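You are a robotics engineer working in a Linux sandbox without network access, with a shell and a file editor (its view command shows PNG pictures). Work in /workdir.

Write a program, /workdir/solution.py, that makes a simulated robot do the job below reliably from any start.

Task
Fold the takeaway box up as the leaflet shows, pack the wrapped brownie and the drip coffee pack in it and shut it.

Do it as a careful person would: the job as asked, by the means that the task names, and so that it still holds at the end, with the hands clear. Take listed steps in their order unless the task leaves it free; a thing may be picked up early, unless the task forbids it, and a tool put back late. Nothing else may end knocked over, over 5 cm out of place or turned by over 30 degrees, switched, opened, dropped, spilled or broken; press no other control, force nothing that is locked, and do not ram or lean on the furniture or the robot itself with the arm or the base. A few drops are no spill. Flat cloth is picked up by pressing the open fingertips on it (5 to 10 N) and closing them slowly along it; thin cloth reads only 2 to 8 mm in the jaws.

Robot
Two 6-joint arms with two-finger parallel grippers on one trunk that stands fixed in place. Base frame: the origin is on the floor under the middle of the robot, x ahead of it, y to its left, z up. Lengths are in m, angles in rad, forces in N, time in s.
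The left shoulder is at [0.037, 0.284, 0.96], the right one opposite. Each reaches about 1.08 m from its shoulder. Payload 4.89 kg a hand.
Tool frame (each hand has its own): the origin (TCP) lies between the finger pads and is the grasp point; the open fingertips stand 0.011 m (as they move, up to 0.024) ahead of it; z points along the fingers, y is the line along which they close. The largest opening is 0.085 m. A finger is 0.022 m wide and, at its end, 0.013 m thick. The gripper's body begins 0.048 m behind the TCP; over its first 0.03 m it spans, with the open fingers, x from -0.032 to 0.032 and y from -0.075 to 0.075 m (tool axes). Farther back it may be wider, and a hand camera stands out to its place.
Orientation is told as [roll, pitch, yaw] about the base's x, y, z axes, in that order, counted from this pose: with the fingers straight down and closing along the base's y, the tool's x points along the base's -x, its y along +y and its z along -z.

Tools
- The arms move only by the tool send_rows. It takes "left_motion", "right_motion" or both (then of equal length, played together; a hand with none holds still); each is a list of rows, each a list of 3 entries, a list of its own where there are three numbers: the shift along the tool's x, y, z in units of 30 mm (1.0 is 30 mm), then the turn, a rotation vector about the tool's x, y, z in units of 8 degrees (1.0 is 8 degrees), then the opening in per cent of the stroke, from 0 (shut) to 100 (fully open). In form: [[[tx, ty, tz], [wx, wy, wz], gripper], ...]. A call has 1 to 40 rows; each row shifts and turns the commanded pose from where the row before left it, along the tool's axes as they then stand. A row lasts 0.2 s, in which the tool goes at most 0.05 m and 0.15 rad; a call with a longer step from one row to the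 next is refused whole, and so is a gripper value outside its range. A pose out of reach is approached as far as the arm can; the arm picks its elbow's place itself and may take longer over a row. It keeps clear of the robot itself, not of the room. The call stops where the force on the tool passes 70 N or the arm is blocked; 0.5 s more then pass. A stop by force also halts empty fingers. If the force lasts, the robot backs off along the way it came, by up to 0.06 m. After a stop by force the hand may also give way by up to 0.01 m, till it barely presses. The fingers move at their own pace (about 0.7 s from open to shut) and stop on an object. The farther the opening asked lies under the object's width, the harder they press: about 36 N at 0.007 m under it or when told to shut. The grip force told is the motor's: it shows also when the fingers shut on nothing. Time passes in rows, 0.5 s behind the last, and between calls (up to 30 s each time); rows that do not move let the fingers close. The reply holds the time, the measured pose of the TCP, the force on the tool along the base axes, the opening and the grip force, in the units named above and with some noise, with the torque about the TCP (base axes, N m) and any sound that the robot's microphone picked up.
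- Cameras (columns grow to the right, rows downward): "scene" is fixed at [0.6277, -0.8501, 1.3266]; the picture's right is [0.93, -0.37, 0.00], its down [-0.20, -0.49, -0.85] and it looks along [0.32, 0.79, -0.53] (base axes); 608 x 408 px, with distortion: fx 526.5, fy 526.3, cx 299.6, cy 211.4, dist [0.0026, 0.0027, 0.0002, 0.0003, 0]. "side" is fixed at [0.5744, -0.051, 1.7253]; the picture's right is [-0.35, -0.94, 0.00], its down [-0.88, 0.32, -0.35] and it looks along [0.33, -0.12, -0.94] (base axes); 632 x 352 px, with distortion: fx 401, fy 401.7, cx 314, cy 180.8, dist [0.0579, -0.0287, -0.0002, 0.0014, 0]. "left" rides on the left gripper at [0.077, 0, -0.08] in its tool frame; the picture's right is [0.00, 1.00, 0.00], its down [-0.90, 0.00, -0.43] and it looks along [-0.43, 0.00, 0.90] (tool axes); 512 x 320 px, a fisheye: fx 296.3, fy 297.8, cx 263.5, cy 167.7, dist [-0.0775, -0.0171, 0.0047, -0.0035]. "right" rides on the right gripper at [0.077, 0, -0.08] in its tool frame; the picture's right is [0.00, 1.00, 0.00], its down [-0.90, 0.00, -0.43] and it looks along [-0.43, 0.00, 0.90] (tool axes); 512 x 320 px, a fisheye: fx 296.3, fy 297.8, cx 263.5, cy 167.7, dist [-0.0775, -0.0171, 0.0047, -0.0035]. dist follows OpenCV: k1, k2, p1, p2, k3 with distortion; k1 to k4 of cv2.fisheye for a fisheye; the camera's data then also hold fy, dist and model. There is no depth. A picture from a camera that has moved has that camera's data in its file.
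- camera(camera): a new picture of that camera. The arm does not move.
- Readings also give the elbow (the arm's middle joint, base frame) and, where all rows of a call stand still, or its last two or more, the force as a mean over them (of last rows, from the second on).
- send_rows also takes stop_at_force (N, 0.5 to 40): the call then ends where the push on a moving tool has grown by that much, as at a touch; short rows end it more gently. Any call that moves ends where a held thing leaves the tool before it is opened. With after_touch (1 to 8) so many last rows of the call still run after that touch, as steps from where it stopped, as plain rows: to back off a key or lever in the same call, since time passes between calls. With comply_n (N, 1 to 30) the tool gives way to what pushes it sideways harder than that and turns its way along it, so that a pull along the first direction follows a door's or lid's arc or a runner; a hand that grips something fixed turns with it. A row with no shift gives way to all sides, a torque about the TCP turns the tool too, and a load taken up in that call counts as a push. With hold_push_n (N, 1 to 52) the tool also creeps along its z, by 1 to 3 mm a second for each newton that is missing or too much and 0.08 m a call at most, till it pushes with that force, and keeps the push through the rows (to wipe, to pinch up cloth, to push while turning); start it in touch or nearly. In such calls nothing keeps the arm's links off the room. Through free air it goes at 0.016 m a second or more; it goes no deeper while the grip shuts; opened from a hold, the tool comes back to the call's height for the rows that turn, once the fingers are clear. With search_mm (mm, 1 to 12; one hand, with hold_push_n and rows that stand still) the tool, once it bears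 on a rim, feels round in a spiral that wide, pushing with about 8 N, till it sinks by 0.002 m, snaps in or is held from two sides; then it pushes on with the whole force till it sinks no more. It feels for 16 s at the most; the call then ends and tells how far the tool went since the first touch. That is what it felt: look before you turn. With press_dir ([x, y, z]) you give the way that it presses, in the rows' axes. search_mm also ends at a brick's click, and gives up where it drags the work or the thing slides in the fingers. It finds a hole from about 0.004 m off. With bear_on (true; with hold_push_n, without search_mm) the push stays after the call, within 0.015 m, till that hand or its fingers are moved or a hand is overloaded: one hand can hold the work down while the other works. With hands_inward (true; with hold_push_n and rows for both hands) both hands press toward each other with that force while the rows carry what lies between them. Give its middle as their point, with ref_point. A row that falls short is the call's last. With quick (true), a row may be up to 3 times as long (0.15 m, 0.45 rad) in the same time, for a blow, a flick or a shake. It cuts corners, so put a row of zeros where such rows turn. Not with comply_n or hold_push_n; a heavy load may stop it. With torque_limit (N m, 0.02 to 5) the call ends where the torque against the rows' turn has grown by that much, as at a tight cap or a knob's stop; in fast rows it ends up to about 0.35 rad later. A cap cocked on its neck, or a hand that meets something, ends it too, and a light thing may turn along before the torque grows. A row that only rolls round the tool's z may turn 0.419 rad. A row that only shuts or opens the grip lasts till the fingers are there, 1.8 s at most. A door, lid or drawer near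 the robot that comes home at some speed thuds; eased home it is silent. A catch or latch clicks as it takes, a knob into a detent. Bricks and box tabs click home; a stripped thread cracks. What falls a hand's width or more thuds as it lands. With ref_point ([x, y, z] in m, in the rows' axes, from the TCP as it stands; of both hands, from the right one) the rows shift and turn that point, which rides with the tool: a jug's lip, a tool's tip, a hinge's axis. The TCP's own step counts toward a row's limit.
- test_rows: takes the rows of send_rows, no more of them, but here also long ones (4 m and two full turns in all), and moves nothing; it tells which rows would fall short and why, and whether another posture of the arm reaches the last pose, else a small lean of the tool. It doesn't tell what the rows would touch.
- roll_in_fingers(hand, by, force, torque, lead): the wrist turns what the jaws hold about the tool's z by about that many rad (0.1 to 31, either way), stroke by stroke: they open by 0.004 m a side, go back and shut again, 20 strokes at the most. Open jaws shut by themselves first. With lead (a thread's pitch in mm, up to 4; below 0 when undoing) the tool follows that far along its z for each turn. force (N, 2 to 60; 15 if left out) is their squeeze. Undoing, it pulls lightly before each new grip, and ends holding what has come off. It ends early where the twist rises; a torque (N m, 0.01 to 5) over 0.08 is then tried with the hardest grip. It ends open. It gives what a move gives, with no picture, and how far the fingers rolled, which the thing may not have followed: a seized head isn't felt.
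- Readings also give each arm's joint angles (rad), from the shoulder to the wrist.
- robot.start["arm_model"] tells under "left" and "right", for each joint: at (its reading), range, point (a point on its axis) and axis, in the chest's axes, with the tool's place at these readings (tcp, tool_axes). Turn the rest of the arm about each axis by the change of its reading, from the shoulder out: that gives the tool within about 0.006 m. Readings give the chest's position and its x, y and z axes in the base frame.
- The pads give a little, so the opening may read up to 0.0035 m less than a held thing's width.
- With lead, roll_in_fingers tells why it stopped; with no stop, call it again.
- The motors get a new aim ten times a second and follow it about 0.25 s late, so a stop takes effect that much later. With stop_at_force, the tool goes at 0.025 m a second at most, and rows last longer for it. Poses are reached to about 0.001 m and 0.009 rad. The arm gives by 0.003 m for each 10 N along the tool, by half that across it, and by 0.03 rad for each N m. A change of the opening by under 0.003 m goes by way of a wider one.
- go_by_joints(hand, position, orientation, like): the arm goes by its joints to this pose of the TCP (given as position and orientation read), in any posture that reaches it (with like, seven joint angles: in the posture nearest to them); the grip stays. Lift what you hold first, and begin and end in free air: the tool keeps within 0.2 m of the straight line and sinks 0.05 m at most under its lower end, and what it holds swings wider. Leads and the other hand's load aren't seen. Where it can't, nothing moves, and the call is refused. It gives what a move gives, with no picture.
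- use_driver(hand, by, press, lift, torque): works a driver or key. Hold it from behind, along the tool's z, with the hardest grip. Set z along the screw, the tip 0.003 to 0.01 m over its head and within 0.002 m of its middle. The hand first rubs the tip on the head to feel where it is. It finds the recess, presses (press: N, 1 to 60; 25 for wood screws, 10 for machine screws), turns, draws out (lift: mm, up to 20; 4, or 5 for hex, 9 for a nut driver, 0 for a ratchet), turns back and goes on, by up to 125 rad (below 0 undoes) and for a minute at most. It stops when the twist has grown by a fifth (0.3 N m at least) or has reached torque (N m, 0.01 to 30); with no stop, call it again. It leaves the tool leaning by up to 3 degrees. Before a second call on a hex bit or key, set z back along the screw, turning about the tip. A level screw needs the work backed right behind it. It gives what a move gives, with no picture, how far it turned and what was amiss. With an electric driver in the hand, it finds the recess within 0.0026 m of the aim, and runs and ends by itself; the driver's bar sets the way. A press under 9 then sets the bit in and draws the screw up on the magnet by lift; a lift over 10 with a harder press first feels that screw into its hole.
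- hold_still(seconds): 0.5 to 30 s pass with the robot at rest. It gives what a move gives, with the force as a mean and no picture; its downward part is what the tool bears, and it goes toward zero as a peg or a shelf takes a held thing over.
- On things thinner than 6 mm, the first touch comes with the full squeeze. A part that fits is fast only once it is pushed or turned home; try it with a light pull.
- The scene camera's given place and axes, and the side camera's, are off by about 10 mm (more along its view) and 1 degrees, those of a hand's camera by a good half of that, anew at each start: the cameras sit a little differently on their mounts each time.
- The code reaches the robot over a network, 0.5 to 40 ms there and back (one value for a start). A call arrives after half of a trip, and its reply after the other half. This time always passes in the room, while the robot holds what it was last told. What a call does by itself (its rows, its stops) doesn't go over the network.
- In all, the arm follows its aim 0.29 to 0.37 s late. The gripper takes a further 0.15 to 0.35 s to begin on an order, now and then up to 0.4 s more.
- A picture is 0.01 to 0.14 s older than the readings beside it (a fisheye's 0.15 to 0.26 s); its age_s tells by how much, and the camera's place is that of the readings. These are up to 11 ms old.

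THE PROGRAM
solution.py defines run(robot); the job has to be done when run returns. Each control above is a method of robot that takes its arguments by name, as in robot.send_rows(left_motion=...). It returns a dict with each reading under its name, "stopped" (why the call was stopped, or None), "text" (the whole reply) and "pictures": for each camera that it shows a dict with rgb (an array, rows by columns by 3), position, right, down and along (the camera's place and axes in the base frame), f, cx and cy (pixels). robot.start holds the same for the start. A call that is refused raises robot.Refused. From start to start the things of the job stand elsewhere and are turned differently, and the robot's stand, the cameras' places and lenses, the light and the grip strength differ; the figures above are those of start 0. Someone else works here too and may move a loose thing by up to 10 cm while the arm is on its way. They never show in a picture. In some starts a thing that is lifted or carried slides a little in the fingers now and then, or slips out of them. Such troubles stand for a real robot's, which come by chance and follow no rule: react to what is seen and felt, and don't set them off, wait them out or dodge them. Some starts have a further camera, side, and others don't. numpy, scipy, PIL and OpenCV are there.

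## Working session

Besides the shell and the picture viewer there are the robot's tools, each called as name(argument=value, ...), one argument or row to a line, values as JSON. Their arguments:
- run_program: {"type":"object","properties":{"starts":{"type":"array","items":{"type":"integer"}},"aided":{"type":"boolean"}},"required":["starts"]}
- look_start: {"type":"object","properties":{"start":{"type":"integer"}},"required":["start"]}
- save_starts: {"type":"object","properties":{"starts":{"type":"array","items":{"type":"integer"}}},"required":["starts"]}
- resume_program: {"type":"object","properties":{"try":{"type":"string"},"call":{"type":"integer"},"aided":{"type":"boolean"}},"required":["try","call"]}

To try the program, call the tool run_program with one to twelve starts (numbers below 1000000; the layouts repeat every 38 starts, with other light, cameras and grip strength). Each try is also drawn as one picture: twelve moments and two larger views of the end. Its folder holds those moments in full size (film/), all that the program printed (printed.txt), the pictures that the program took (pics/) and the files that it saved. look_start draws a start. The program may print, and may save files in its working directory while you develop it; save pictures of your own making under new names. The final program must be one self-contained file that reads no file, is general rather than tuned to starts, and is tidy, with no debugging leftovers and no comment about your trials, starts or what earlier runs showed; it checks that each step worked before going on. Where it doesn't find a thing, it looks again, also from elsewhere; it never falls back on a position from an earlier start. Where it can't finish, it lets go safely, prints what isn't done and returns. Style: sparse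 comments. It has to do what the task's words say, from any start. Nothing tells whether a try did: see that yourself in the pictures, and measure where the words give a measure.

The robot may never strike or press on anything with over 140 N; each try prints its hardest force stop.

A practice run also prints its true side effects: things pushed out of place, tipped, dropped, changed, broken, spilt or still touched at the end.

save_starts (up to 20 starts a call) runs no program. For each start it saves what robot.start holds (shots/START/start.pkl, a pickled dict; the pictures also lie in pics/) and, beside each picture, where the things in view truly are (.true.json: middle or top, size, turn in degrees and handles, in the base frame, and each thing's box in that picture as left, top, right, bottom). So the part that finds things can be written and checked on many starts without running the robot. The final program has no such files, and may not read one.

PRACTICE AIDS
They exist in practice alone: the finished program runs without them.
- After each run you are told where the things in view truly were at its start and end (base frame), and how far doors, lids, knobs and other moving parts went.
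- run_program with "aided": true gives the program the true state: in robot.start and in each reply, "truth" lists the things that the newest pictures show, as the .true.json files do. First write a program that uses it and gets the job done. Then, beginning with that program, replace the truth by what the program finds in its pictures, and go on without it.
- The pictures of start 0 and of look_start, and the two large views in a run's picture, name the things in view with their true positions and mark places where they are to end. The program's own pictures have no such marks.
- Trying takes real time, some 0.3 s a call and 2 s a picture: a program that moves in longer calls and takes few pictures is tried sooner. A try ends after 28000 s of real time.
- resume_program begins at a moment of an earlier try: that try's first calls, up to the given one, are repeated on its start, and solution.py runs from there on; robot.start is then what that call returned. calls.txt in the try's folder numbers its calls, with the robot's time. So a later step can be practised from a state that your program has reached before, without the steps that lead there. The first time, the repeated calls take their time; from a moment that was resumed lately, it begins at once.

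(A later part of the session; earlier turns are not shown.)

```bash
cd /workdir; cat src/a_base.py src/b_vision.py
```

```text
"""Folds the takeaway box, packs the coffee and the brownie and shuts the lid.

Lengths are in mm and angles in degrees. The box's frame has its origin on the board under the
middle of the floor, u toward the lid, v to the left and z up. A side s is +1 (left) or -1 (right).
"""
import re
from contextlib import suppress
from copy import copy
from itertools import product
from typing import NamedTuple

import cv2
import numpy as np
from scipy.spatial.transform import Rotation

LEFT, RIGHT = 1, -1
HAND = {LEFT: 'left', RIGHT: 'right'}
U, V, Z = np.eye(3)
UPRIGHT = np.diag([-1.0, 1.0, -1.0])
SHOULDER = np.array([60.0, 420.0, 960.0])
TRUNK_FRONT, ARM_CONTACT = 290, 105
LEAFLET_DEPTH, SHELF_DEPTH, SHELF_HEIGHT = 450, 350, 490  # from the table's near edge


class Failed(Exception):
    pass


def vec(*values):
    return np.array(values, float)


def unit(v):
    return v / np.linalg.norm(v, axis=-1, keepdims=True)


def sin(a):
    return np.sin(np.radians(a))


def cos(a):
    return np.cos(np.radians(a))


def way(a):
    return vec(cos(a), 0, sin(a))


def heading(a):
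    return vec(cos(a), sin(a), 0)


def wrap(a, period=360):
    return (a + period / 2) % period - period / 2


def turn(axis, a):
    return Rotation.from_rotvec(axis * np.radians(a)).as_matrix()


def frame(z, y):
    z = unit(z)
    y = unit(y - z * (y @ z))
    return np.column_stack([np.cross(y, z), y, z])


def lean(ahead=0, left=0, spin=0):
    """Fingers down, the hand's body leaning toward +u and +v."""
    return turn(V, ahead) @ turn(U, -left) @ turn(Z, spin) @ UPRIGHT


def tip_length(gap):
    return np.interp(gap, (0, 20.6, 42.9, 64, 85), (23.9, 24.0, 22.0, 17.9, 10.9))


class Pose(NamedTuple):
    p: np.ndarray
    R: np.ndarray
    gap: float = 0

    def shift(self, u=0, v=0, z=0):
        return self._replace(p=self.p + (u, v, z))

    def back(self, distance):
        return self._replace(p=self.p - distance * self.R[:, 2])

    def opened(self, gap):
        return self._replace(gap=gap)

    def height(self):
        half, tip = self.gap / 2, tip_length(self.gap)
        corners = np.abs(self.R[2, :2]) @ vec((11, 9), (half + 6.35, half + 13))
        return self.p[2] + (self.R[2, 2] * vec(tip, tip - 4) - corners).min()

    def at_height(self, z):
        return self.shift(z=z - self.height())

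    def toward(self, other, share):
        step = Rotation.from_matrix(self.R.T @ other.R).as_rotvec()
        return Pose(self.p + share * (other.p - self.p), self.R @ Rotation.from_rotvec(share * step).as_matrix(), other.gap)


def tip_at(point, R, gap=0, x=0, y=0, up=0):
    """The pose that brings the finger's point (x, y, up from its tip) to this point."""
    return Pose(vec(*point) - R @ vec(x, y, tip_length(gap) - up), R, gap)


HALF = 1.5
SIZES = {'coffee': (95, 48, 16), 'brownie': (75, 46, 17)}
GRIP_TILTS = {'coffee': 28, 'brownie': 18}
HAND_BODY = (((-60, 45), (-46, 46), (-200, -45)), ((-55, 55), (-55, 55), (-290, -190)), ((30, 100), (-26, 26), (-130, -72)))


def mirrored(*half):
    return [*half, *[(u, -v) for u, v in reversed(half)]]


def slab(outline, height):
    return vec(*[(*point, z) for z in (0, height) for point in outline])


def make_panels():
    """Each panel's parent, crease direction and corners in the flat blank; the first lies on its crease."""
    panels = {'floor': (None, U, mirrored((-44, 88), (44, 88))),
              'front': ('floor', V, mirrored((-44, 86.5), (-102.3, 86.5))),
              'back': ('floor', -V, mirrored((44, 86.5), (102, 86.5))),
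              'lid': ('back', -V, mirrored((102, 78), (186.5, 78))),
              'flap': ('lid', -V, mirrored((186.5, 73), (222, 73), (233, 66), (238, 53)))}
    ear = vec((46.5, 85), (100.5, 85), (100, 101), (84, 125.5), (46.5, 125.5))
    for s in HAND:
        for key, parent, outline in (
                (('ear', -1, s), 'front', ear * (-1, 1)), (('ear', 1, s), 'back', ear),
                (('outer', s), 'floor', vec((-45.5, 88), (45.5, 88), (45.5, 146.3), (-45.5, 146.3))),
                (('top', s), ('outer', s), vec((-42, 146.3), (42, 146.3), (42, 153), (-42, 153))),
                (('inner', s), ('top', s), vec((-41.5, 153), (41.5, 153), (38.5, 209.5), (-38.5, 209.5))),
                (('wing', s), 'lid', vec((104, 77), (179, 77), (163, 127), (150, 125), (128, 113), (111, 95)))):
            panels[key] = (parent, s * U, outline * (1, s))
    return {key: (parent, axis, slab(outline, 2 * HALF)) for key, (parent, axis, outline) in panels.items()}


PANELS = make_panels()


def placing(state):
    return turn(Z, state['yaw']), vec(state['x'], state['y'], state['z'])


def box_shape(state):
    frames, solids = {None: placing(state)}, []
    for key, (parent, axis, corners) in PANELS.items():
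        R, origin = frames[parent]
        if state.get(key):
            pivot, fold = corners[0] + HALF * Z, turn(axis, state[key])
            R, origin = R @ fold, origin + R @ (pivot - fold @ pivot)
        frames[key] = R, origin
        solids.append(corners @ R.T + origin)
    return solids


def item_shape(state):
    (length, width, height), (R, origin) = state['size'], placing(state)
    return [slab(mirrored((-length / 2, width / 2), (length / 2, width / 2)), height) @ R.T + origin]


def sample(image, points):
    points = points.astype(np.float32)
    return cv2.remap(image, points[..., 0], points[..., 1], cv2.INTER_LINEAR)


def fill(image, points, value=1):
    cv2.fillConvexPoly(image, cv2.convexHull(np.int32(np.clip(points, -2000, 2000) * 16)), value, shift=4)


class Picture:
    """An undistorted picture. Its layer `pale` is +1 on card, -1 on wood and 0 where it cannot tell."""

    def __init__(self, camera, data, mounts, hands):
        self.camera, self.f = camera, data['f']
        self.place = 1000 * vec(*data['position']), vec(data['right'], data['down'], data['along'])
        self.mount(mounts)
        fisheye = data.get('model') == 'fisheye'
        size = np.int32(vec(*data['rgb'].shape[1::-1]) * (1.55 if fisheye else 1))
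        self.centre = size / 2
        lens = vec((self.f, 0, data['cx']), (0, data.get('fy', self.f), data['cy']), (0, 0, 1))
        ideal = vec((self.f, 0, self.centre[0]), (0, self.f, self.centre[1]), (0, 0, 1))
        maps = (cv2.fisheye if fisheye else cv2).initUndistortRectifyMap(
            lens, vec(*data.get('dist', [0] * 4)), np.eye(3), ideal, tuple(size.tolist()), cv2.CV_32FC1)
        rgb = cv2.remap(cv2.GaussianBlur(np.float32(data['rgb']), (0, 0), 0.6), *maps, cv2.INTER_LINEAR)
        self.red, self.green, blue = cv2.split(rgb + 3)
        self.ratio = np.minimum(blue / self.red, 1)
        self.known = cv2.erode(np.float32(rgb.sum(2) > 25), np.ones((3, 3)))
        for s, hand in hands.items():
            self.hide(hand, HAND[s] == camera)
        self.warmth = (self.red - blue) / np.float32(np.median(np.append((self.red - blue)[self.ratio < 0.35], 100)))
        self.pale = self.known * np.clip(np.minimum((self.ratio - 0.45) / 0.08, (0.75 - self.warmth) / 0.1), -1, 1)

    def for_packs(self):
        """A copy whose layers also tell a pack's dark sides from wood."""
        twin = copy(self)
        twin.ratio, twin.pale = 0.8 * (1 - np.clip(self.warmth, 0.3, 1)), self.known * np.clip((0.58 - self.warmth) / 0.1, -1, 1)
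        return twin

    def mount(self, values):
        """Corrects the camera's place, axes and blur by the values known for it."""
        if (self.camera, 0) in values or not hasattr(self, 'eye'):
            error, (eye, axes) = vec(*[values.get((self.camera, i), 0) for i in range(7)]), self.place
            self.eye, self.axes, self.blur = eye + error[:3] @ axes, turn(error[3:6], 1) @ axes, error[6]

    def hide(self, hand, own):
        half, tip = hand.gap / 2, tip_length(hand.gap)
        blocks = [((-x, x), side * vec(*y), z) for side in HAND for x, y, z in (
            (15, (half - 4, half + 17), (tip - 45, tip + 4)), (17, (half, half + 37), (-45, tip - 27)), (22, (0, 78), (-80, -38)))]
        for block in blocks + ([] if own else list(HAND_BODY)):
            corners = hand.p + vec(*product(*block)) @ hand.R.T
            if ((corners - self.eye) @ self.axes[2]).max() > 20:
                fill(self.known, self.project(corners), 0)

    def project(self, points):
        local = (points - self.eye) @ self.axes.T
        return self.centre + self.f * local[..., :2] / np.maximum(local[..., 2:], 5)

    def outline(self, solids):
        mask = np.zeros_like(self.pale)
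        for solid in solids:
            fill(mask, self.project(solid))
        return mask

    def edges(self, solids, reach):
        """Pairs points of the silhouette with the nearest steps from wood to something paler."""
        corners, rows, first = self.project(np.vstack(solids)), [], 0
        for solid in solids:
            hull = first + cv2.convexHull(np.float32(corners[first:first + len(solid)]), returnPoints=False)[:, 0]
            for i, j in zip(hull, np.roll(hull, -1)):
                count = min(int(np.linalg.norm(corners[j] - corners[i]) / 5), 100)
                rows += [(i, j, (n + 0.5) / count) for n in range(count)]
            first += len(solid)
        i, j, t = vec(*rows or [(0, 1, 0)]).T
        blend = np.eye(first)[np.int32(i)] * (1 - t[:, None]) + np.eye(first)[np.int32(j)] * t[:, None]
        points, normals = self.project(blend @ np.vstack(solids)), unit(corners[np.int32(j)] - corners[np.int32(i)])[:, ::-1] * (1, -1)
        offsets = np.arange(-reach - 3, reach + 3.1, 0.5)
        lines = points[:, None] + offsets[:, None] * normals[:, None]
        ratio, pale = sample(self.ratio, lines), sample(self.pale, lines)
        step = (ratio[:, 4:-8] - ratio[:, 8:-4]) * (pale[:, :-12] > 0) * (pale[:, 12:] < 0)
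        best = np.argmax(step * np.exp(-(offsets[6:-6] / reach) ** 2), axis=1)
        near = step * (np.abs(np.arange(step.shape[1]) - best[:, None]) < 4)
        weights = np.maximum(near - near.max(1, keepdims=True) / 2, 1e-9)
        found = points + normals * (weights @ offsets[6:-6] / weights.sum(1))[:, None]
        outside = points[:, None] + vec((2,), (4,)) * normals[:, None]
        visible = (sample(self.outline(solids), outside).max(1) < 0.5) & (np.abs(pale[:, [2 * reach, -2 * reach - 1]]).min(1) > 0.2)
        keep = visible & (near.max(1) > 0.07)
        return blend[keep], normals[keep], found[keep], visible.sum()


def refine(pictures, shape, state, spreads, reaches=(12, 8, 5, 3)):
    """Fits the values named in spreads. Returns the new state and each picture's share of silhouette that fits."""
    keys, scales = list(spreads), vec(*spreads.values())
    start, x = vec(*[state.get(key, 0) for key in keys]), np.zeros(len(keys))

    def trial(x):
        values = state | dict(zip(keys, start + x * scales))
        for picture in pictures:
            picture.mount(values)
        return values

    def misfits(x):
        corners = np.vstack(shape(trial(x)))
        return [((picture.project(blend @ corners) - found) * normals).sum(1) + picture.blur
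                for picture, (blend, normals, found, _) in zip(pictures, pairs)]

    for reach in reaches:
        solids = shape(trial(x))
        pairs = [picture.edges(solids, reach) for picture in pictures]
        misfit = np.concatenate(misfits(x))
        slopes = np.column_stack([np.concatenate(misfits(x + 0.01 * e)) - misfit for e in np.eye(len(x))]) / 0.01
        change = np.zeros(len(x))
        for width in reach * vec(1, 0.6, 0.4, 0.3, 0.3):
            weighted = slopes.T / (1 + ((misfit + slopes @ change) / width) ** 2) ** 2 / 2
            change = -np.linalg.solve(weighted @ slopes + np.eye(len(x)), weighted @ misfit + x)
        x = x + change
    return trial(x), [(np.abs(misfit) < 1.5).sum() / (pair[3] + 10) for misfit, pair in zip(misfits(x), pairs)]


def scan(pictures, shape, state, ranges, cost=0):
    """Tries a grid of values for the one whose silhouette covers most card and least wood."""
    def merit(values):
        solids = shape(state | values)
        return (sum(np.vdot(picture.outline(solids), picture.pale) for picture in pictures)
                - cost * sum(abs(value - state[key]) for key, value in values.items()))
    return state | max((dict(zip(ranges, values)) for values in product(*ranges.values())), key=merit)


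def ground(centre, radius, z, cell):
    steps = np.arange(-radius, radius + 1, cell)
    return np.stack(np.broadcast_arrays(centre[0] + steps, centre[1] + steps[:, None], z), axis=-1)


def search(layers, shape, state, grids, yaws):
    """Finds where the shape, seen from above, lies on the layers with a rim of wood around it."""
    cell, best = grids[0][0, 1, 0] - grids[0][0, 0, 0], (-np.inf, None)
    plans = [sum(sample(layer, picture.project(grid)) for picture, layer in layers) for grid in grids]
    for yaw in yaws:
        solids = shape(state | {'x': 0, 'y': 0, 'z': 0, 'yaw': yaw})
        radius = int(np.abs(np.vstack(solids)).max() / cell) + 6
        inside = np.zeros((2 * radius + 1,) * 2, np.float32)
        for solid in solids:
            fill(inside, solid[:, :2] / cell + radius)
        rim = cv2.dilate(inside, np.ones((9, 9))) - cv2.dilate(inside, np.ones((3, 3)))
        for grid, plan in zip(grids, plans):
            match = np.minimum(*[cv2.filter2D(plan, -1, kernel, borderType=cv2.BORDER_CONSTANT)
                                 for kernel in (inside / inside.sum(), -rim / rim.sum())])
            if match.max() > best[0]:
                best = match.max(), state | dict(zip('xyz', grid.reshape(-1, 3)[match.argmax()]), yaw=yaw)
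    return best
```

```bash
cd /workdir; cat src/c_arms.py src/d_poses.py
```

```text
class Arms:
    """Moves the hands through poses given in the box's frame."""

    def __init__(self, robot):
        self.robot, self.last = robot, robot.start
        self.origin, self.axes = np.zeros(3), np.eye(3)
        self.aims = {s: self.measured(s) for s in HAND}
        self.samples = {s: 0 for s in HAND}
        self.bearing = {s: False for s in HAND}
        self.carrying, self.clicks = None, 0

    def measured(self, s):
        R = Rotation.from_euler('xyz', self.last[HAND[s] + '_orientation']).as_matrix() @ UPRIGHT
        return Pose(1000 * vec(*self.last[HAND[s] + '_position']), R, self.gap(s))

    def local(self, pose):
        return Pose(self.axes.T @ (pose.p - self.origin), self.axes.T @ pose.R, pose.gap)

    def world(self, pose):
        return Pose(self.origin + self.axes @ pose.p, self.axes @ pose.R, pose.gap)

    def aim(self, s):
        return self.local(self.aims[s])

    def pose(self, s):
        return self.local(self.measured(s))

    def gap(self, s):
        return 1000 * self.last[HAND[s] + '_opening']

    def gripping(self, s):
        return 1 < self.gap(s) < 82 and self.last[HAND[s] + '_grasp_force'] > 0.8

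    def force(self, s):
        return self.axes.T @ vec(*self.last[HAND[s] + '_wrist_force'])

    def anchor(self, s):
        self.aims[s] = self.measured(s).opened(self.aims[s].gap)
        self.samples[s] = 0

    def sample(self, paths, step):
        now, samples = {s: self.aims[s] for s in paths}, []
        for i in range(max(map(len, paths.values()))):
            goals = {s: self.world(path[min(i, len(path) - 1)]) for s, path in paths.items()}
            size = max(max(np.linalg.norm(goals[s].p - now[s].p) / step,
                           Rotation.from_matrix(now[s].R.T @ goals[s].R).magnitude() / 0.13) for s in paths)
            count = max(1, int(np.ceil(size - 1e-6)))
            samples += [{s: now[s].toward(goals[s], (j + 1) / count) for s in paths} for j in range(count)]
            now = goals
        return samples

    def rows(self, s, samples):
        poses = [self.aims[s]] + [sample[s] for sample in samples]
        return [[(a.R.T @ (b.p - a.p) / 30).tolist(),
                 (Rotation.from_matrix(a.R.T @ b.R).as_rotvec() / np.radians(8)).tolist(),
                 float(np.clip(b.gap / 0.85, 0, 100))] for a, b in zip(poses, poses[1:])]

    def check_spacing(self, samples):
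        tracks = {s: [self.aims[s]] + [sample.get(s, self.aims[s]) for sample in samples] for s in HAND}
        distances = spacing(*[(s, vec(*[pose.p for pose in track]), vec(*[pose.R[:, 2] for pose in track])) for s, track in tracks.items()])
        if distances.min() < min(ARM_CONTACT, distances[0] - 5):
            raise Failed('the arms would meet')

    def move(self, paths, step=35, wait=0, **options):
        """Returns False if the motion ended early at a touch."""
        samples = self.sample(paths, step)
        self.check_spacing(samples)
        samples += samples[-1:] * wait
        while samples:
            part, samples = samples[:40], samples[40:]
            self.last = self.robot.send_rows(**{HAND[s] + '_motion': self.rows(s, part) for s in paths}, **options)
            stopped, short = self.last['stopped'], 'short by' in self.last['text']
            self.clicks += 'click' in self.last['text']
            for s in paths:
                self.aims[s] = part[-1][s]
                if stopped or short or 'hold_push_n' in options:
                    self.anchor(s)
                elif np.linalg.norm(self.force(s)) < 2.2:
                    # Rows are relative, so free readings are averaged into the aim to cancel its offset.
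                    self.samples[s] = min(self.samples[s] + 1, 3)
                    self.aims[s] = self.aims[s].toward(self.measured(s).opened(self.aims[s].gap), 1 / self.samples[s])
            if self.carrying and not self.gripping(self.carrying):
                self.carrying = None
                raise Failed('the pack slipped out of the fingers')
            if stopped and 'held thing' in stopped:
                rest = part[int(re.search(r'row (\d+)', stopped).group(1)) - 1:] + samples
                samples = self.sample({s: [self.local(sample[s]) for sample in rest] for s in paths}, step + 1)
            elif stopped and 'stop_at_force' in options:
                return False
            elif stopped:
                raise Failed('a hand was stopped: ' + stopped)
            elif short and max(np.linalg.norm(self.aims[s].p - part[-1][s].p) for s in paths) > 15:
                raise Failed('a pose is out of reach')
        return True

    def go(self, s, *path, **options):
        return self.move({s: path}, **options)

    def arrive(self, s, *path, **options):
        self.go(s, *path, **options)
        self.go(s, path[-1])

    def grip(self, s, gap, wait=4):
        self.go(s, self.aim(s).opened(gap), wait=wait)
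        return self.gap(s)

    def touch(self, s, z, force=3):
        return not self.go(s, self.aim(s).at_height(z), step=3, stop_at_force=force)

    def push(self, s, path, force, **options):
        return self.go(s, *path, hold_push_n=force, press_dir=(-path[0].R[2]).tolist(), **options)

    def bear(self, s, force, wait=7):
        self.push(s, [self.aim(s)], force, wait=wait, bear_on=True)
        self.bearing[s] = True

    def relax(self, s, force):
        for _ in range(3):
            sideways = self.force(s)[:2]
            if np.linalg.norm(sideways) < 3:
                break
            self.push(s, [self.aim(s).shift(*sideways / 2.8)], force, wait=2, bear_on=True)

    def lift(self, s, z=32):
        self.go(s, self.aim(s).shift(z=z), step=10, wait=1)
        self.anchor(s)
        self.samples[s], self.bearing[s] = 1, False

    def let_go(self, s):
        if self.gripping(s):
            self.go(s, self.aim(s).shift(z=0.5))
            self.anchor(s)
            if self.carrying == s:
                self.touch(s, 3)
                self.carrying = None
            self.grip(s, min(self.gap(s) + (21 if self.gap(s) < 30 else 10), 85), 3)
        elif self.bearing[s]:
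            self.lift(s, 20)
        self.go(s, self.aim(s).back(75))
        self.bearing[s] = False

    def dwell(self, seconds=8):
        self.last = self.robot.hold_still(seconds=seconds)
        self.clicks += 'click' in self.last['text']


def skeleton(s, points, tool):
    """For TCPs and tool directions: the arm's bends from shoulder to hand, its stretch and the sine of the wrist's bend."""
    base = SHOULDER * (1, s, 1)
    wrist = points - 242 * tool - base
    bearing = np.arctan2(wrist[..., 1], wrist[..., 0]) + s * np.arcsin(133 / np.maximum(np.hypot(wrist[..., 0], wrist[..., 1]), 133))
    side = np.stack([-np.sin(bearing), np.cos(bearing), 0 * bearing], axis=-1)
    link, offset = np.cross(tool, side), -133 * s * side
    end = wrist - 99.7 * unit(link) - offset
    span = np.linalg.norm(end, axis=-1, keepdims=True)
    along = (span ** 2 + 425 ** 2 - 392 ** 2) / (2 * span)
    elbow = unit(end) * along + np.cross(unit(end), side) * np.sqrt(np.maximum(425 ** 2 - along ** 2, 0))
    return base + vec(offset, elbow + 1.3 * offset, elbow, end, end + offset, wrist, wrist + 120 * tool, wrist - 50 * tool), span[..., 0], np.linalg.norm(link, axis=-1)


def strain(s, points, tool, table):
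    """Grows from 0 as the arm comes near its limits, the trunk, the wall shelf or the leaflet."""
    (bends, span, bend), (axes, origin) = skeleton(s, points, tool), placing(table)
    arm = (vec(bends[5], *np.linspace(bends[2], bends[3], 7)) - origin) @ axes
    excesses = ((span - 770) / 30, (0.4 - bend) / 0.15, (TRUNK_FRONT - bends[5:7, ..., 0].min(0)) / 25,
                (arm[0, ..., 0] - LEAFLET_DEPTH + 90) / 20,
                (np.minimum(arm[..., 0] - SHELF_DEPTH, arm[..., 2] - SHELF_HEIGHT).max(0) + 90) / 20)
    return sum(np.maximum(excess, 0) ** 2 for excess in excesses)


def spacing(*arms):
    """The distance between the middle lines of two arms, each given as for skeleton."""
    one, other = [np.concatenate(np.linspace(bends[:-1], bends[1:], 7, dtype=np.float32)) for bends, _, _ in (skeleton(*arm) for arm in arms)]
    return np.min([np.linalg.norm(other - point, axis=-1).min(0) for point in one], axis=0)


def crowding(*arms):
    return (np.maximum(ARM_CONTACT + 35 - spacing(*arms), 0) / 15) ** 2


LID_HINGE = vec(43, 0, 59.8)
LID, FLAP = 84.5, 51.5
FINGERTIPS = vec(*[(a * x, b * y, z) for a in (1, -1) for b in (1, -1) for x, y, z in ((11, 6.35, 0), (9, 13, -4))])
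ONE_FINGER = vec(*[(a * x, y, z) for a in (1, -1) for x, y, z in ((11, -3, 0), (11, 3.35, 0), (9, 10, -4))])


class Hold(NamedTuple):
    """A press on the card 9 mm under the pose, reached by the shifts in via, or a pinch on a wall."""
    pose: Pose
    force: float
    via: tuple = ()
    pinch: bool = False


HOLD_FRONT = Hold(tip_at((-33, -20, 12), lean(-30), 85, x=11), 40, ((0, 0, 60),))
HOLD_REAR = Hold(tip_at((36, 70, 12), lean(), 85, x=-11), 40, ((-30, 0, 20), (-20, 0, 0)))


def hold_side(s):
    return Hold(tip_at((0, 80 * s, 12), lean(), 85), 35)


def hold_wall(s):
    return Hold(tip_at((-8, 84.7 * s, 23), lean(-12), 9.7).opened(30), 12, pinch=True)


def hold_rim(s):
    return Hold(tip_at((0, 89.5 * s, 69.3), lean(0, 25 * s, -90 * s), x=-2.7), 30, ((0, 50 * s, 72),))


def tab_grip(s):
    """The open fingers stand over the two cut edges at the end of a flat side."""
    return tip_at((0, 198 * s, 12), lean(spin=-90 * s), 85)


def tips_on(point, normal, R):
    return tip_at(point - normal * (FINGERTIPS @ R.T @ normal).min(), R)


def finger_on(s, point, normal, R):
    return point - normal * (ONE_FINGER * (1, -s, 1) @ R.T @ normal).min()


def camera_pose(eye, target, spin=0, gap=0):
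    along = unit(vec(*target) - eye)
    right = unit(heading(90 + spin) - along * (heading(90 + spin) @ along))
    R = turn(right, 25.5) @ frame(along, right)
    return Pose(vec(*eye) - R @ vec(77, 0, -80), R, gap)


def lid_axes(back, lid):
    return vec(44, 0, HALF) + 58 * way(back), way(back + lid), way(back + lid + 90)


def wing_edge(s, back, lid, press=0, tilt=20, up=0, v=97):
    hinge, along, inner = lid_axes(back, lid)
    point = hinge + (77 - (v - 78) * 0.327 - press) * along + s * v * V - HALF * inner
    return tip_at(point, turn(Z, 18 * s) @ lean(0, tilt * s), x=11, y=0 if up else 6.35 * s, up=up)


def lid_pinch(back, slope, gap=0, sink=1):
    hinge, along, inner = lid_axes(back, slope - back)
    R = frame(V - along, inner)
    return Pose(hinge + 62 * along - 50 * V - sink * Z, R, gap).back(24)


def front_edge(a, press=0, tilt=0, up=0):
    point = vec(-44, -50, HALF) + (58.3 - press) * way(180 - a) + HALF * way(270 - a)
    return tip_at(point, lean(-tilt), x=-11, up=up)


def front_face(s, a, tilt=45):
    R = lean(-min(tilt, np.interp(a, (60, 100, 150), (45, 35, 20))), s * np.interp(a, (60, 120), (0, 18)))
    point = vec(-44, 50 * s, HALF) + np.interp(a, (40, 90, 150), (50, 42, 44)) * way(180 - a) + HALF * way(270 - a)
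    return tips_on(point, way(270 - a), R)


def ear_face(k, s, a, wall=90):
    """k is +1 for an ear of the back wall and -1 for one of the front wall."""
    up, inner = vec(k * cos(wall), 0, sin(wall)), vec(-k * sin(wall), 0, cos(wall))
    e = max(a, -4)
    along, normal = cos(e) * s * V + sin(e) * inner, sin(e) * s * V - cos(e) * inner
    swing = 40 * vec(k * (sin(e) - sin(a)), s * (cos(a) - cos(e)), 0)
    R = turn(Z, -k * s * np.interp(a, (-30, 0, 60), (4, 12, 0))) @ lean(
        -k * np.interp(a, (60, 130), (0, 6)), s * np.interp(a, (-20, 0, 60, 130), (53, 51, 44, 28)))
    point = vec(44 * k, 85 * s, HALF) + 10 * up + np.interp(a, (0, 90), (30, 27)) * along + HALF * normal + swing
    return tips_on(point, normal, R).at_height(np.interp(a, (-50, -5, 30, 60, 100, 120, 150), (10, 5.5, 8, 13, 19, 19, 13)))


def side_point(s, outer, top, inner, reach):
    """A point on the outside of the side's inner wall, and the normal there."""
    def along(a):
        return vec(0, s * cos(a), sin(a))
    normal = along(outer + top + inner - 90)
    hinge = vec(0, 88 * s, HALF) + 58.3 * along(outer) + 6.7 * along(outer + top)
    return hinge + reach * along(outer + top + inner) + HALF * normal, normal


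def side_edge(s, inner, press=0):
    return tip_at(side_point(s, 0, 0, inner, 59 - press)[0], lean(spin=-90 * s), x=-11)


def side_flat(s, outer, inner, lap=14):
    point = side_point(s, outer, 0, inner, 59)[0] + (0, s * lap * np.tan(np.radians(max(outer + inner - 90, 0))), -lap)
    return tip_at(point, lean(spin=-90 * s), x=-11)


def side_face(s, outer, top, inner, reach, tilt, gap):
    R = lean(0, s * tilt)
    return tip_at(finger_on(s, *side_point(s, outer, top, inner, reach), R), R, gap, y=-s * (gap / 2 + 3))


def side_pinch(s, gap, z, tilt):
    width = max(gap, 9.7)
    return tip_at((0, s * (90.5 if gap else 89.5), z), lean(0, s * tilt), width, y=s * width / 2).opened(gap)


def flap_pinch(s, slope, a, gap=0):
    along = way(slope + a)
    R = frame(-cos(30) * s * V - sin(30) * along, -s * way(slope + a + 90))
    return Pose(LID_HINGE + LID * way(slope) + 24 * along + 48 * s * V, R, gap).back(24)


def wing_pinch(s, slope, a, gap=0):
    inner = way(slope + 90)
    along = s * cos(a) * V + sin(a) * inner
    R = frame(-cos(30) * along - sin(30) * way(slope), sin(a) * V - s * cos(a) * inner)
    return Pose(LID_HINGE + 46 * way(slope) + 77 * s * V + 20 * along, R, gap).back(24)


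def wing_face(s, slope, a, gap=45):
    """With no gap given, the second finger backs the lid."""
    inner = way(slope + 90)
    R = frame(-cos(30) * s * V - sin(30) * way(slope), -s * inner)
    normal = s * sin(a) * V - cos(a) * inner
    point = LID_HINGE + 50 * way(slope) + s * (77 + 35 * cos(a)) * V + 35 * sin(a) * inner + HALF * normal
    point = finger_on(s, point, normal, R)
    if gap is None:
        gap = (point - LID_HINGE) @ inner - 1
    return tip_at(point, R, gap, y=-s * (gap / 2 + 3))


def lid_back(s, slope):
    R = lean(0, 25 * s)
    if slope < 90:
        return tip_at(LID_HINGE + (LID + HALF) * way(slope) + 10 * s * V, R, x=11, up=18)
    return tips_on(LID_HINGE + 68 * way(slope) + HALF * way(slope - 90) + 16 * s * V, way(slope - 90), R)


def flap_tip(s, u, z, tilt):
    pose = tip_at((0, 32 * s, 0), lean(tilt, 18 * s)).at_height(z)
    corner = pose.p + pose.R @ vec(-11, 0, 24)
    contact = corner + pose.R[:, 2] * (z + 8 - corner[2]) / pose.R[2, 2]
    return pose.shift(u=u - contact[0])


def lid_top(s, u, z):
    return tip_at((u, 35 * s, 0), lean(0, 25 * s, -90 * s)).at_height(z)


def back_face(s, u):
    return tip_at((u, 0, 0), lean(0, 22 * s), x=11).at_height(45)
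```

```bash
cd /workdir; cat src/e_job.py src/f_steps.py
```

```text
CREASES = [key for key in PANELS if key != 'floor']
EDGE_MARGIN = 25
MOUNT_SPREADS = {(camera, i): spread for camera in HAND.values() for i, spread in enumerate((5, 5, 5, 0.6, 0.6, 0.6, 0.5))}
VIEWS = ((-100, 210, 250), (-150, 230, 330), (-20, 270, 300))


def table_edge(pictures, box):
    """A frame on the table's near edge, in front of the box, with its x pointing into the table."""
    grid = ground((box['x'], box['y']), 450, box['z'], 5)
    votes = vec(*[sample(picture.pale, picture.project(grid)) for picture in pictures])
    wood = cv2.morphologyEx(np.uint8((votes.min(0) < -0.5) & (votes.max(0) < 0.5)), cv2.MORPH_OPEN, np.ones((3, 3)))
    _, labels, stats, _ = cv2.connectedComponentsWithStats(wood)
    points = grid[labels == 1 + stats[1:, cv2.CC_STAT_AREA].argmax()] - placing(box)[1]
    gap, yaw = min((-(points @ heading(yaw)).min(), yaw) for yaw in range(-70, 71))
    return dict(zip('xyz', placing(box)[1] - gap * heading(yaw)), yaw=yaw)


class Job:
    """Keeps what is known of the box, the packs and the table, and the cameras' corrections."""

    def __init__(self, robot):
        self.robot, self.arms = robot, Arms(robot)
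        self.mounts, self.items, self.box, self.table = {}, {}, {}, {}
        self.level, self.locks = 0, {}

    def picture(self, camera, reply=None):
        data = (reply or self.robot.camera(camera=camera))['pictures'][camera]
        return Picture(camera, data, self.mounts, {s: self.arms.measured(s) for s in HAND})

    def settle(self, box):
        self.box = box
        self.arms.axes, self.arms.origin = placing(box | {'z': box['z'] + self.level})

    def find_blank(self, pictures, centre, heights):
        grids = [ground(centre, 560, z, 8) for z in heights]
        return search([(picture, picture.pale) for picture in pictures], box_shape, dict.fromkeys(CREASES, 0), grids, range(0, 360, 10))

    def strain(self, s, pose):
        pose = self.arms.world(pose)
        return strain(s, pose.p, pose.R[:, 2], self.table)

    def vantage(self, s, eye, target, spin=0):
        """The camera's pose, drawn toward the table's edge as far as the arm needs it."""
        inward = self.arms.axes.T @ heading(self.table['yaw'])
        poses = [camera_pose(eye - back * inward, target, spin, 85) for back in range(0, 241, 30)]
        return min(poses, key=lambda pose: max(self.strain(s, pose), 0.3))

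    def easiest(self, s, poses, *others):
        """The first of the poses that is within easy reach and clear of the other hand's poses."""
        def arm(s, pose):
            return s, self.arms.world(pose).p, self.arms.axes @ pose.R[:, 2]
        return min(poses, key=lambda pose: max(self.strain(s, pose) + max(
            crowding(arm(s, pose), arm(-s, other)) for other in (self.arms.aim(-s), *others)), 0.3))

    def view(self, s, eye=VIEWS[0]):
        yaw = self.table['yaw'] - self.box['yaw']
        spin = yaw if abs(yaw) > 55 else 0
        return self.easiest(s, [self.vantage(s, turn(Z, spin) @ ((vec(*eye) + shift) * (1, s, 1)), (30, 20 * s, 20), spin)
                                for shift in ((0, 0, 0), (0, 40, 0), (60, 30, 0), (0, 80, 0), (90, 70, 0))])

    def park(self, s, *others):
        spin = self.table['yaw'] - self.box['yaw']
        poses = [Pose(turn(Z, spin) @ (u, v * s, 180), lean(spin=spin), 85) for v in (270, 340, 420) for u in (-90, 0, 90)]
        self.arms.go(s, self.easiest(s, poses, *others))

    def stereo(self, eye, target, spin=0):
        """Pictures from both hands, mirrored but for the spin."""
        shift = spin / 2 * V
        self.arms.move({s: [self.vantage(s, vec(*eye) * (1, s, 1) + shift - 110 * heading(spin),
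                                         vec(*target) * (1, s, 1) + shift, spin)] for s in HAND}, wait=2)
        return [self.picture(camera) for camera in HAND.values()]

    def survey(self):
        """Finds the blank and the table's edge, and calibrates the hands' cameras on the blank."""
        arms, start = self.arms, self.robot.start
        pictures = [self.picture(camera, start) for camera in start['pictures']]
        for attempt in range(4):
            score, box = self.find_blank(pictures, (750, 0), range(600, 901, 20))
            if score > 0.6:
                self.table = table_edge(pictures, box)
                arms.axes, arms.origin = placing(self.table)[0], placing(box)[1] + 68 * heading(box['yaw'])
                pictures = self.stereo((-80, 200, 330), (-10, 110, 0))
                for spin in (55, -55):
                    pictures += self.stereo((-30, 115, 250), (-20, 100, 0), spin)
                pictures += self.stereo((-60, 210, 250), (-40, 20, 0))
                box = self.find_blank(pictures, arms.origin, box['z'] + np.arange(-30, 31, 10))[1]
                box, shares = refine(pictures, box_shape, box, {'x': 20, 'y': 20, 'z': 20, 'yaw': 8} | MOUNT_SPREADS, (25, 16, 10, 6, 4, 3))
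                if min(shares) > 0.55:
                    self.mounts = {key: box.pop(key) for key in MOUNT_SPREADS}
                    self.table = table_edge(pictures, box)
                    self.settle(box | {'yaw': wrap(box['yaw'])})
                    for name in SIZES:
                        self.spot(name, pictures, arms.origin, 560)
                    return
            arms.axes, arms.origin = np.eye(3), np.zeros(3)
            arms.move({s: [Pose(vec(480, 200 * s - 80, 1000), lean(-20, spin=30 * (attempt - 1)), 85)] for s in HAND}, wait=2)
            pictures = [self.picture(camera) for camera in start['pictures']]
        raise Failed('the blank was not found')

    def fit_box(self, pictures, box, doubtful):
        for key in doubtful:
            box = scan(pictures, box_shape, box, {key: [box[key], *range(-60 if key == 'lid' or 'ear' in key else 0, 125, 6)]}, 4)
        spreads = {'x': 6, 'y': 6, 'yaw': 3} | {key: 8 for key in CREASES if box[key]}
        box, shares = refine(pictures, box_shape, box, spreads)
        return min(shares), box

    def refind_box(self, pictures, box):
        for step, count in ((15, 8), (5, 2)):
            box = scan(pictures, box_shape, box, {key: box[key] + step * np.arange(-count, count + 1) for key in 'xy'})
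            box = scan(pictures, box_shape, box, {'yaw': box['yaw'] + step / 3 * np.arange(-count, count + 1)})
        return box

    def look(self, s, expected=None):
        """Measures the box's place and creases with a free hand; expected holds the creases just worked on."""
        expected, pictures = expected or {}, []
        for eye in VIEWS:
            self.arms.go(s, self.view(s, eye), wait=2)
            pictures.append(self.picture(HAND[s]))
            guess = self.box | expected
            share, box = self.fit_box(pictures, guess, expected)
            if share < 0.55:
                share, box = max((share, box), self.fit_box(pictures, self.refind_box(pictures, guess), expected), key=lambda fit: fit[0])
            if share > 0.45:
                self.settle(self.box | {key: box[key] for key in ('x', 'y', 'yaw', *expected)})
                for name in self.items:
                    self.spot(name, pictures, placing(self.items[name])[1], 170)
                return box
        raise Failed('the box was not recognised')

    def confirm(self, s, folds):
        """Checks that each crease rests within its tolerance of the angle expected."""
        box = self.look(s, {key: angle for key, (angle, _) in folds.items()})
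        if any(abs(box[key] - angle) > tolerance for key, (angle, tolerance) in folds.items()):
            raise Failed('a fold does not stand as it should')

    def spot(self, name, pictures, centre, radius):
        """Looks for a pack on the board and notes its place if it is seen."""
        pictures, layers = [picture.for_packs() for picture in pictures], []
        for picture in pictures:
            green = np.clip((picture.green / picture.red - 1.07) / 0.05, -1, 1) * (1 if name == 'coffee' else -1)
            layers.append((picture, np.minimum(picture.pale, green) * picture.known * (1 - picture.outline(box_shape(self.box)))))
        z = self.box['z']
        score, item = search(layers, item_shape, {'size': SIZES[name]}, [ground(centre, radius, z + 11, 4)], range(0, 180, 10))
        if score < 0.45:
            return False
        item, shares = refine(pictures, item_shape, item | {'z': z}, {'x': 10, 'y': 10, 'yaw': 10}, (10, 6, 4, 3))
        seen = min(score, 0.85) + max(shares) > 1.15
        if seen:
            self.items[name] = item
        return seen

    def seek(self, s, name):
        """Finds a pack from above where it was last seen, else anywhere around the box."""
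        arms = self.arms
        places = [arms.axes.T @ (placing(self.items[name])[1] - arms.origin)] if name in self.items else []
        for place in places + [vec(170, 240 * s, 0), vec(30, 300 * s, 0)]:
            arms.go(s, self.vantage(s, place + (-170, 0, 270), place), wait=2)
            if self.spot(name, [self.picture(HAND[s])], arms.origin + arms.axes @ place, 300):
                return True
        return False

    def free(self, s):
        if self.arms.bearing[s]:
            self.arms.let_go(s)
            self.look(s)

    def clear_hands(self):
        for s in sorted(HAND, key=self.arms.bearing.get):
            self.free(s)
            self.park(s)

    def withdraw(self):
        """Lets go with both hands, the holding one last, and takes them away from the box."""
        arms = self.arms
        for s in sorted(HAND, key=arms.bearing.get):
            arms.anchor(s)
            with suppress(Failed, self.robot.Refused):
                if self.box and arms.pose(s).height() < 140:
                    arms.let_go(s)
                    arms.go(s, arms.aim(s).shift(v=60 * s, z=max(150 - arms.aim(s).height(), 0)))
            with suppress(Failed, self.robot.Refused):
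                if self.box:
                    self.park(s)
            arms.bearing[s] = False

    def pinch(self, s, low, high, what, gap=0):
        if not low < self.arms.grip(s, gap) < high:
            raise Failed(what + ' was missed')

    def holds(self, s, hold):
        arms = self.arms
        return arms.bearing[s] and arms.gripping(s) == hold.pinch and np.linalg.norm((arms.pose(s).p - hold.pose.p)[:2]) < 8

    def hold(self, s, hold):
        """Holds the box with one hand and checks that with the other."""
        if self.holds(s, hold):
            return
        if self.arms.bearing[s]:
            self.arms.let_go(s)
        self.free(-s)
        (self.take_wall if hold.pinch else self.press)(s, hold)

    def press(self, s, hold):
        arms, pose = self.arms, hold.pose
        via = [pose.shift(*shift) for shift in hold.via]
        for _ in range(4):
            far = np.linalg.norm(arms.aim(s).p - pose.p) > 130
            arms.arrive(s, *[pose.shift(z=90)] * int(far), *via, pose.shift(z=8), pose)
            touched = arms.touch(s, pose.height() - 16)
            error = arms.pose(s).height() - pose.height() + 9.2
            if touched and abs(error) < 4:
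                arms.bear(s, hold.force)
                arms.relax(s, hold.force)
                self.look(-s)
                if np.linalg.norm((arms.pose(s).p - pose.p)[:2]) < 4:
                    self.level += error * (pose.height() < 20)
                    return self.settle(self.box)
            arms.lift(s, 70)
            self.look(-s)
        raise Failed('the box could not be held down')

    def take_wall(self, s, hold):
        arms = self.arms
        arms.arrive(s, hold.pose.back(110), hold.pose.back(60))
        if not arms.go(s, hold.pose, step=5, stop_at_force=6):
            raise Failed('the side wall was missed')
        self.pinch(s, 7.5, 12, 'the side wall')
        arms.bear(s, hold.force, 3)
        self.look(-s)


def lift_edge(arms, s, edge, inward, force, angles):
    """Lifts a flat panel by the friction of a fingertip's side pressed against its cut edge."""
    def go(a, press, step):
        arms.go(s, edge(a, press).shift(z=-0.8), step=step)
        return -arms.force(s) @ inward

    start = edge(0, -9).shift(z=6)
    arms.go(s, start.shift(z=110), start.shift(z=30))
    for _ in range(4):
        arms.arrive(s, start.shift(z=15), start)
        press, push = -1.5, go(0, -6, 5)
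        while push < force - 1.5 and press < 14:
            press += 2.5
            push = go(0, press, 3)
        for a in (3, 8, 14, 20):
            press += np.clip((force - push) / 3, -1.5, 1.5)
            push = go(a, press, 8)
            if push < 2.5:
                break
        else:
            arms.go(s, *[edge(a, np.interp(a, (20, 60), (press, 3))) for a in angles], step=8)
            return
        arms.go(s, edge(a, -14))
    raise Failed('a panel could not be lifted')


def lift_lid(job, s):
    arms = job.arms
    if job.box['back'] + job.box['lid'] > 45:
        return

    def edge(a, press):
        return wing_edge(s, 0, a, press)

    def under(back, lid, press=0):
        return wing_edge(s, back, lid, press, 35, 12, 95)

    lift_edge(arms, s, edge, -U, 12, range(25, 51, 5))
    arms.go(s, edge(40, 4), edge(30, 4), edge(25, 4).shift(u=14), under(0, 20, -12))
    arms.go(s, under(0, 20, 4), step=4)
    arms.go(s, *[under(*k, 3) for k in ((3, 28), (10, 35), (20, 42), (30, 48), (40, 53), (50, 58), (65, 65))], step=8)
    arms.go(s, under(50, 55), under(35, 40), under(30, 30).shift(15, -40, 15), under(30, 30).shift(15, -70, 60))


def raise_back(job, s):
    arms = job.arms
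    back, slope = job.box['back'], job.box['back'] + job.box['lid']
    ready = lid_pinch(back, slope, 85, 0)
    arms.arrive(s, ready.shift(-20, -130, 20), ready.shift(v=-90))
    arms.go(s, ready, step=15)
    job.pinch(s, 1.5, 6, 'the lid')
    arms.go(s, *[lid_pinch(*k) for k in ((40, 70), (60, 80), (90, 88), (105, 85), (120, 80), (138, 75), (148, 72)) if k[0] > back], step=10)
    arms.go(s, *[lid_pinch(back, 72) for back in (156, 162, 168)], step=5)
    arms.dwell()
    arms.go(s, *[lid_pinch(*k) for k in ((150, 68), (135, 66), (120, 62), (100, 58), (75, 48))], step=10)
    free = lid_pinch(75, 48, 70, 0)
    arms.go(s, free, wait=3)
    arms.go(s, free.shift(-10, -90, 10), free.shift(-30, -130, 50))


def raise_front(job, s):
    arms = job.arms
    arms.go(s, front_edge(0).shift(-10, -90, 120))
    if job.box['front'] < 35:
        lift_edge(arms, s, front_edge, U, 11, (25, 33, 40))
        arms.go(s, front_edge(30, 4), front_edge(20, 4).shift(u=-12), front_edge(15, -10, 20, 7))
        arms.go(s, *[front_edge(*k, 7) for k in ((15, 3, 20), (22, 3, 28), (30, 2, 36), (38, 2, 45))], step=5)
    else:
        arms.go(s, front_face(s, 35).shift(-20, 0, 60), front_face(s, 35).shift(u=-20))
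    arms.go(s, *[front_face(s, a) for a in range(45, 151, 15)], step=10)
    arms.go(s, front_face(s, 160), front_face(s, 170), step=5)
    arms.dwell()
    arms.go(s, *[front_face(s, a) for a in (160, 140, 120, 100, 80, 70)], step=10)
    arms.go(s, front_face(s, 70).shift(-20, -70, 40))


def fold_ear(job, k, s):
    arms = job.arms

    def face(a):
        return ear_face(k, s, a, np.interp(a, (100, 160), (90, 87)))

    start = face(-50).shift(u=9 * k)
    arms.go(s, start.shift(v=60 * s, z=60), start.shift(v=50 * s, z=35), start.shift(v=35 * s, z=6))
    arms.go(s, start)
    for part in ((-50, -38, -25, -12, 0), (15, 30, 45, 60), (75, 88), (105,), (120, 135, 150, 154)):
        arms.go(s, *map(face, part), step=8)
    arms.dwell()
    arms.go(s, *map(face, (135, 110, 90, 75)), face(75).shift(v=55 * s, z=30), step=12)


def fold_ears(job, s):
    for k in (-1, 1):
        fold_ear(job, k, s)


def square_walls(job, s):
    def under(back, lid, press=0):
        return wing_edge(s, back, lid, press, 35, 16)

    arms, start = job.arms, front_face(s, 60, 25)
    arms.go(s, start.shift(-10, 110 * s, 60), start.shift(-10, 110 * s, 30), start.shift(u=-10), start, front_face(s, 74, 25))
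    arms.go(s, front_face(s, 84, 25), front_face(s, 97, 25), step=3, stop_at_force=4)
    arms.go(s, front_face(s, 75, 25), step=6)
    arms.go(s, start.shift(-10, 110 * s, 60), under(78, -45, -20).shift(v=70 * s), under(78, -45, -20))
    arms.go(s, under(78, -45), under(92, -45), under(92, -25), step=6)
    arms.go(s, under(88, -45, -10), under(88, -45, -15).shift(v=70 * s), step=12)


def raise_side(job, s):
    arms = job.arms
    if job.box['outer', s] + job.box['inner', s] < 25:
        lift_edge(arms, s, lambda a, press: side_edge(s, a, press), -s * V, 12, (25, 33, 40, 48, 54))
        arms.go(s, side_edge(s, 40, 1), side_edge(s, 25, -4))
    else:
        arms.go(s, side_flat(s, 0, 16).shift(v=10 * s, z=130))
    arms.go(s, side_flat(s, 0, 16).shift(v=10 * s))
    arms.go(s, *[side_flat(s, *k) for k in ((0, 16), (2, 22), (8, 28), (18, 34), (30, 40), (48, 42), (60, 42), (75, 40), (92, 38))], step=8)
    arms.dwell()
    arms.go(s, side_flat(s, 70, 30), side_flat(s, 50, 20), side_flat(s, 45, 15).shift(v=25 * s), side_flat(s, 45, 15).shift(v=45 * s, z=60))


def lock_side(job, s):
    arms = job.arms
    clicks = job.locks.setdefault(s, arms.clicks)
    start = side_face(s, 40, 0, 10, 8, 66, 0)
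    arms.go(s, start.shift(v=70 * s, z=70), start.shift(v=70 * s, z=45), start.shift(v=30 * s, z=-5))

    def roll(*stages):
        arms.go(s, *[side_face(s, *k) for k in stages], step=6)

    roll((40, 0, 15, 8, 66, 0), (52, 0, 20, 8, 66, 0), (62, 0, 20, 8, 60, 0))
    roll((72, 0, 20, 8, 52, 0), (82, 0, 20, 8, 44, 0), (88, 1, 22, 8, 38, 0))
    roll((88, 1, 22, 8, 38, 48), (88, 1, 22, 8, 38, 48))
    roll((90, 35, 28, 8, 36, 48), (90, 65, 30, 9, 30, 48))
    roll((90, 95, 32, 10, 20, 48), (90, 108, 36, 11, 16, 48))
    arms.dwell(5)
    roll((90, 88, 48, 20, 16, 48), (90, 80, 58, 32, 14, 48))
    for k in ((38, 25, 7), (28, 16, 2), (20, 11, 0)):
        arms.go(s, side_pinch(s, *k), step=5, wait=3)
    arms.go(s, side_pinch(s, 0, 11, 0), step=5)
    arms.grip(s, 0)
    for _ in range(4):
        if arms.gap(s) > 11.5:
            arms.go(s, side_pinch(s, 0, 12, 7).shift(v=2 * s), side_pinch(s, 0, 13, 7).shift(v=2 * s), step=2, wait=2)
        if arms.gap(s) > 11.5:
            arms.go(s, side_pinch(s, 0, 11, 0), step=2, wait=2)
    job.pinch(s, 7.5, 14, 'the doubled side wall')
    while arms.clicks == clicks and arms.force(s)[2] < 50 and arms.pose(s).height() > 4:
        arms.go(s, arms.aim(s).shift(z=-4), step=2)
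    arms.go(s, arms.pose(s).opened(0), step=5)
    arms.grip(s, 30, 3)
    arms.go(s, arms.aim(s).shift(z=75))
    if arms.clicks == clicks:
        raise Failed('the side wall did not click home')


def fold_flap(job, s):
    arms = job.arms
    ready = flap_pinch(s, job.box['back'] + job.box['lid'], job.box['flap'], 70)
    arms.go(s, ready.shift(-30, 110 * s, 20), ready.shift(v=60 * s))
    arms.go(s, ready, step=12)
    job.pinch(s, 1.5, 6, 'the flap')
    arms.go(s, *[flap_pinch(s, 47, a) for a in range(10, 101, 10) if a > job.box['flap']], step=10)
    arms.dwell(5)
    arms.go(s, flap_pinch(s, 47, 85), flap_pinch(s, 47, 70), flap_pinch(s, 42, 55))
    arms.grip(s, 45, 3)
    arms.go(s, arms.aim(s).shift(v=75 * s))


def fold_wing(job, s):
    arms = job.arms
    if job.box['wing', s] < 35:
        ready = wing_pinch(s, job.box['back'] + job.box['lid'], job.box['wing', s], 55)
        arms.go(s, ready.shift(-30, 100 * s, 20), ready.shift(v=55 * s))
        arms.go(s, ready, step=12)
        job.pinch(s, 1.5, 6, 'the wing')
        arms.go(s, *[wing_pinch(s, 44, a) for a in range(10, 91, 10)], step=10)
        arms.dwell(4)
        arms.go(s, *[wing_pinch(s, 44, a) for a in (78, 64, 51)])
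        arms.grip(s, 36, 3)
        arms.go(s, arms.aim(s).back(45), wing_pinch(s, 44, 30, 45).back(50).shift(v=15 * s))
    arms.go(s, wing_face(s, 44, 28).back(30))
    arms.go(s, *[wing_face(s, 44, a) for a in (33, 48, 62, 75, 90, 105, 120)], step=8)
    arms.go(s, *[wing_face(s, 44, a, None) for a in (135, 147, 160)], step=5, wait=3)
    arms.dwell()
    arms.go(s, wing_face(s, 34, 160, None), step=5)
    arms.go(s, wing_face(s, 40, 135), wing_face(s, 42, 110), wing_face(s, 42, 80), wing_face(s, 42, 80).back(50), step=8)


def swing_lid(job, s):
    arms, start = job.arms, lid_back(s, 34).shift(u=12)
    arms.go(s, start.shift(-40, 150 * s, 60), start.shift(v=110 * s, z=20), start)
    arms.go(s, *[lid_back(s, a) for a in (40, 52, 65, 78, 91, 105, 120, 135, 150, 160, 168)], step=10)
    arms.dwell()
    arms.go(s, lid_back(s, 150), lid_back(s, 130), lid_back(s, 120).shift(z=25), step=10)


def tuck_flap(job, s):
    arms, slope = job.arms, job.box['back'] + job.box['lid']
    u, _, z = LID_HINGE + LID * way(slope) + FLAP * way(slope + job.box['flap'])
    start = flap_tip(s, u - 14, z - 15, 24)
    arms.arrive(s, start.shift(-25, 80 * s, 60), start.shift(-20, 0, 40), start)
    arms.go(s, *[flap_tip(s, u + a * (-38 - u), z - 15 + b * (79 - z), tilt)
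                 for a, b, tilt in ((0, 0, 24), (0.27, 0.48, 20), (0.62, 0.83, 12), (1, 1, 2))], step=5)
    arms.bear(s, 15)
    arms.lift(-s)
    arms.go(-s, lid_top(-s, 10, 125).shift(v=-55 * s), lid_top(-s, 10, 125))
    arms.go(-s, *[lid_top(-s, *k) for k in ((10, 100), (8, 90), (6, 82), (4, 76))], step=4)
    arms.lift(s, 8)
    arms.go(s, arms.aim(s).shift(-25, 0, 4), arms.aim(s).shift(-25, 90 * s, 50))
    arms.go(-s, *[lid_top(-s, *k) for k in ((0, 70), (-3, 66), (-6, 63), (-8, 60), (-8, 58))], step=4)
    arms.dwell()
    arms.lift(-s, 25)
    arms.go(-s, hold_rim(-s).pose.shift(v=-30 * s, z=42))


def square_box(job, s):
    arms = job.arms
    arms.go(s, back_face(s, 70).shift(v=60 * s, z=70), back_face(s, 70).shift(z=30), back_face(s, 70))
    for u in (54, 49, 46, 44.5, 43):
        arms.go(s, back_face(s, u), step=4)
        if arms.force(s)[0] > 4.5:
            break
    arms.dwell(4)
    arms.go(s, back_face(s, 62), step=5)
    arms.go(s, back_face(s, 62).shift(z=60))
    arms.lift(-s)
    job.park(-s)
```

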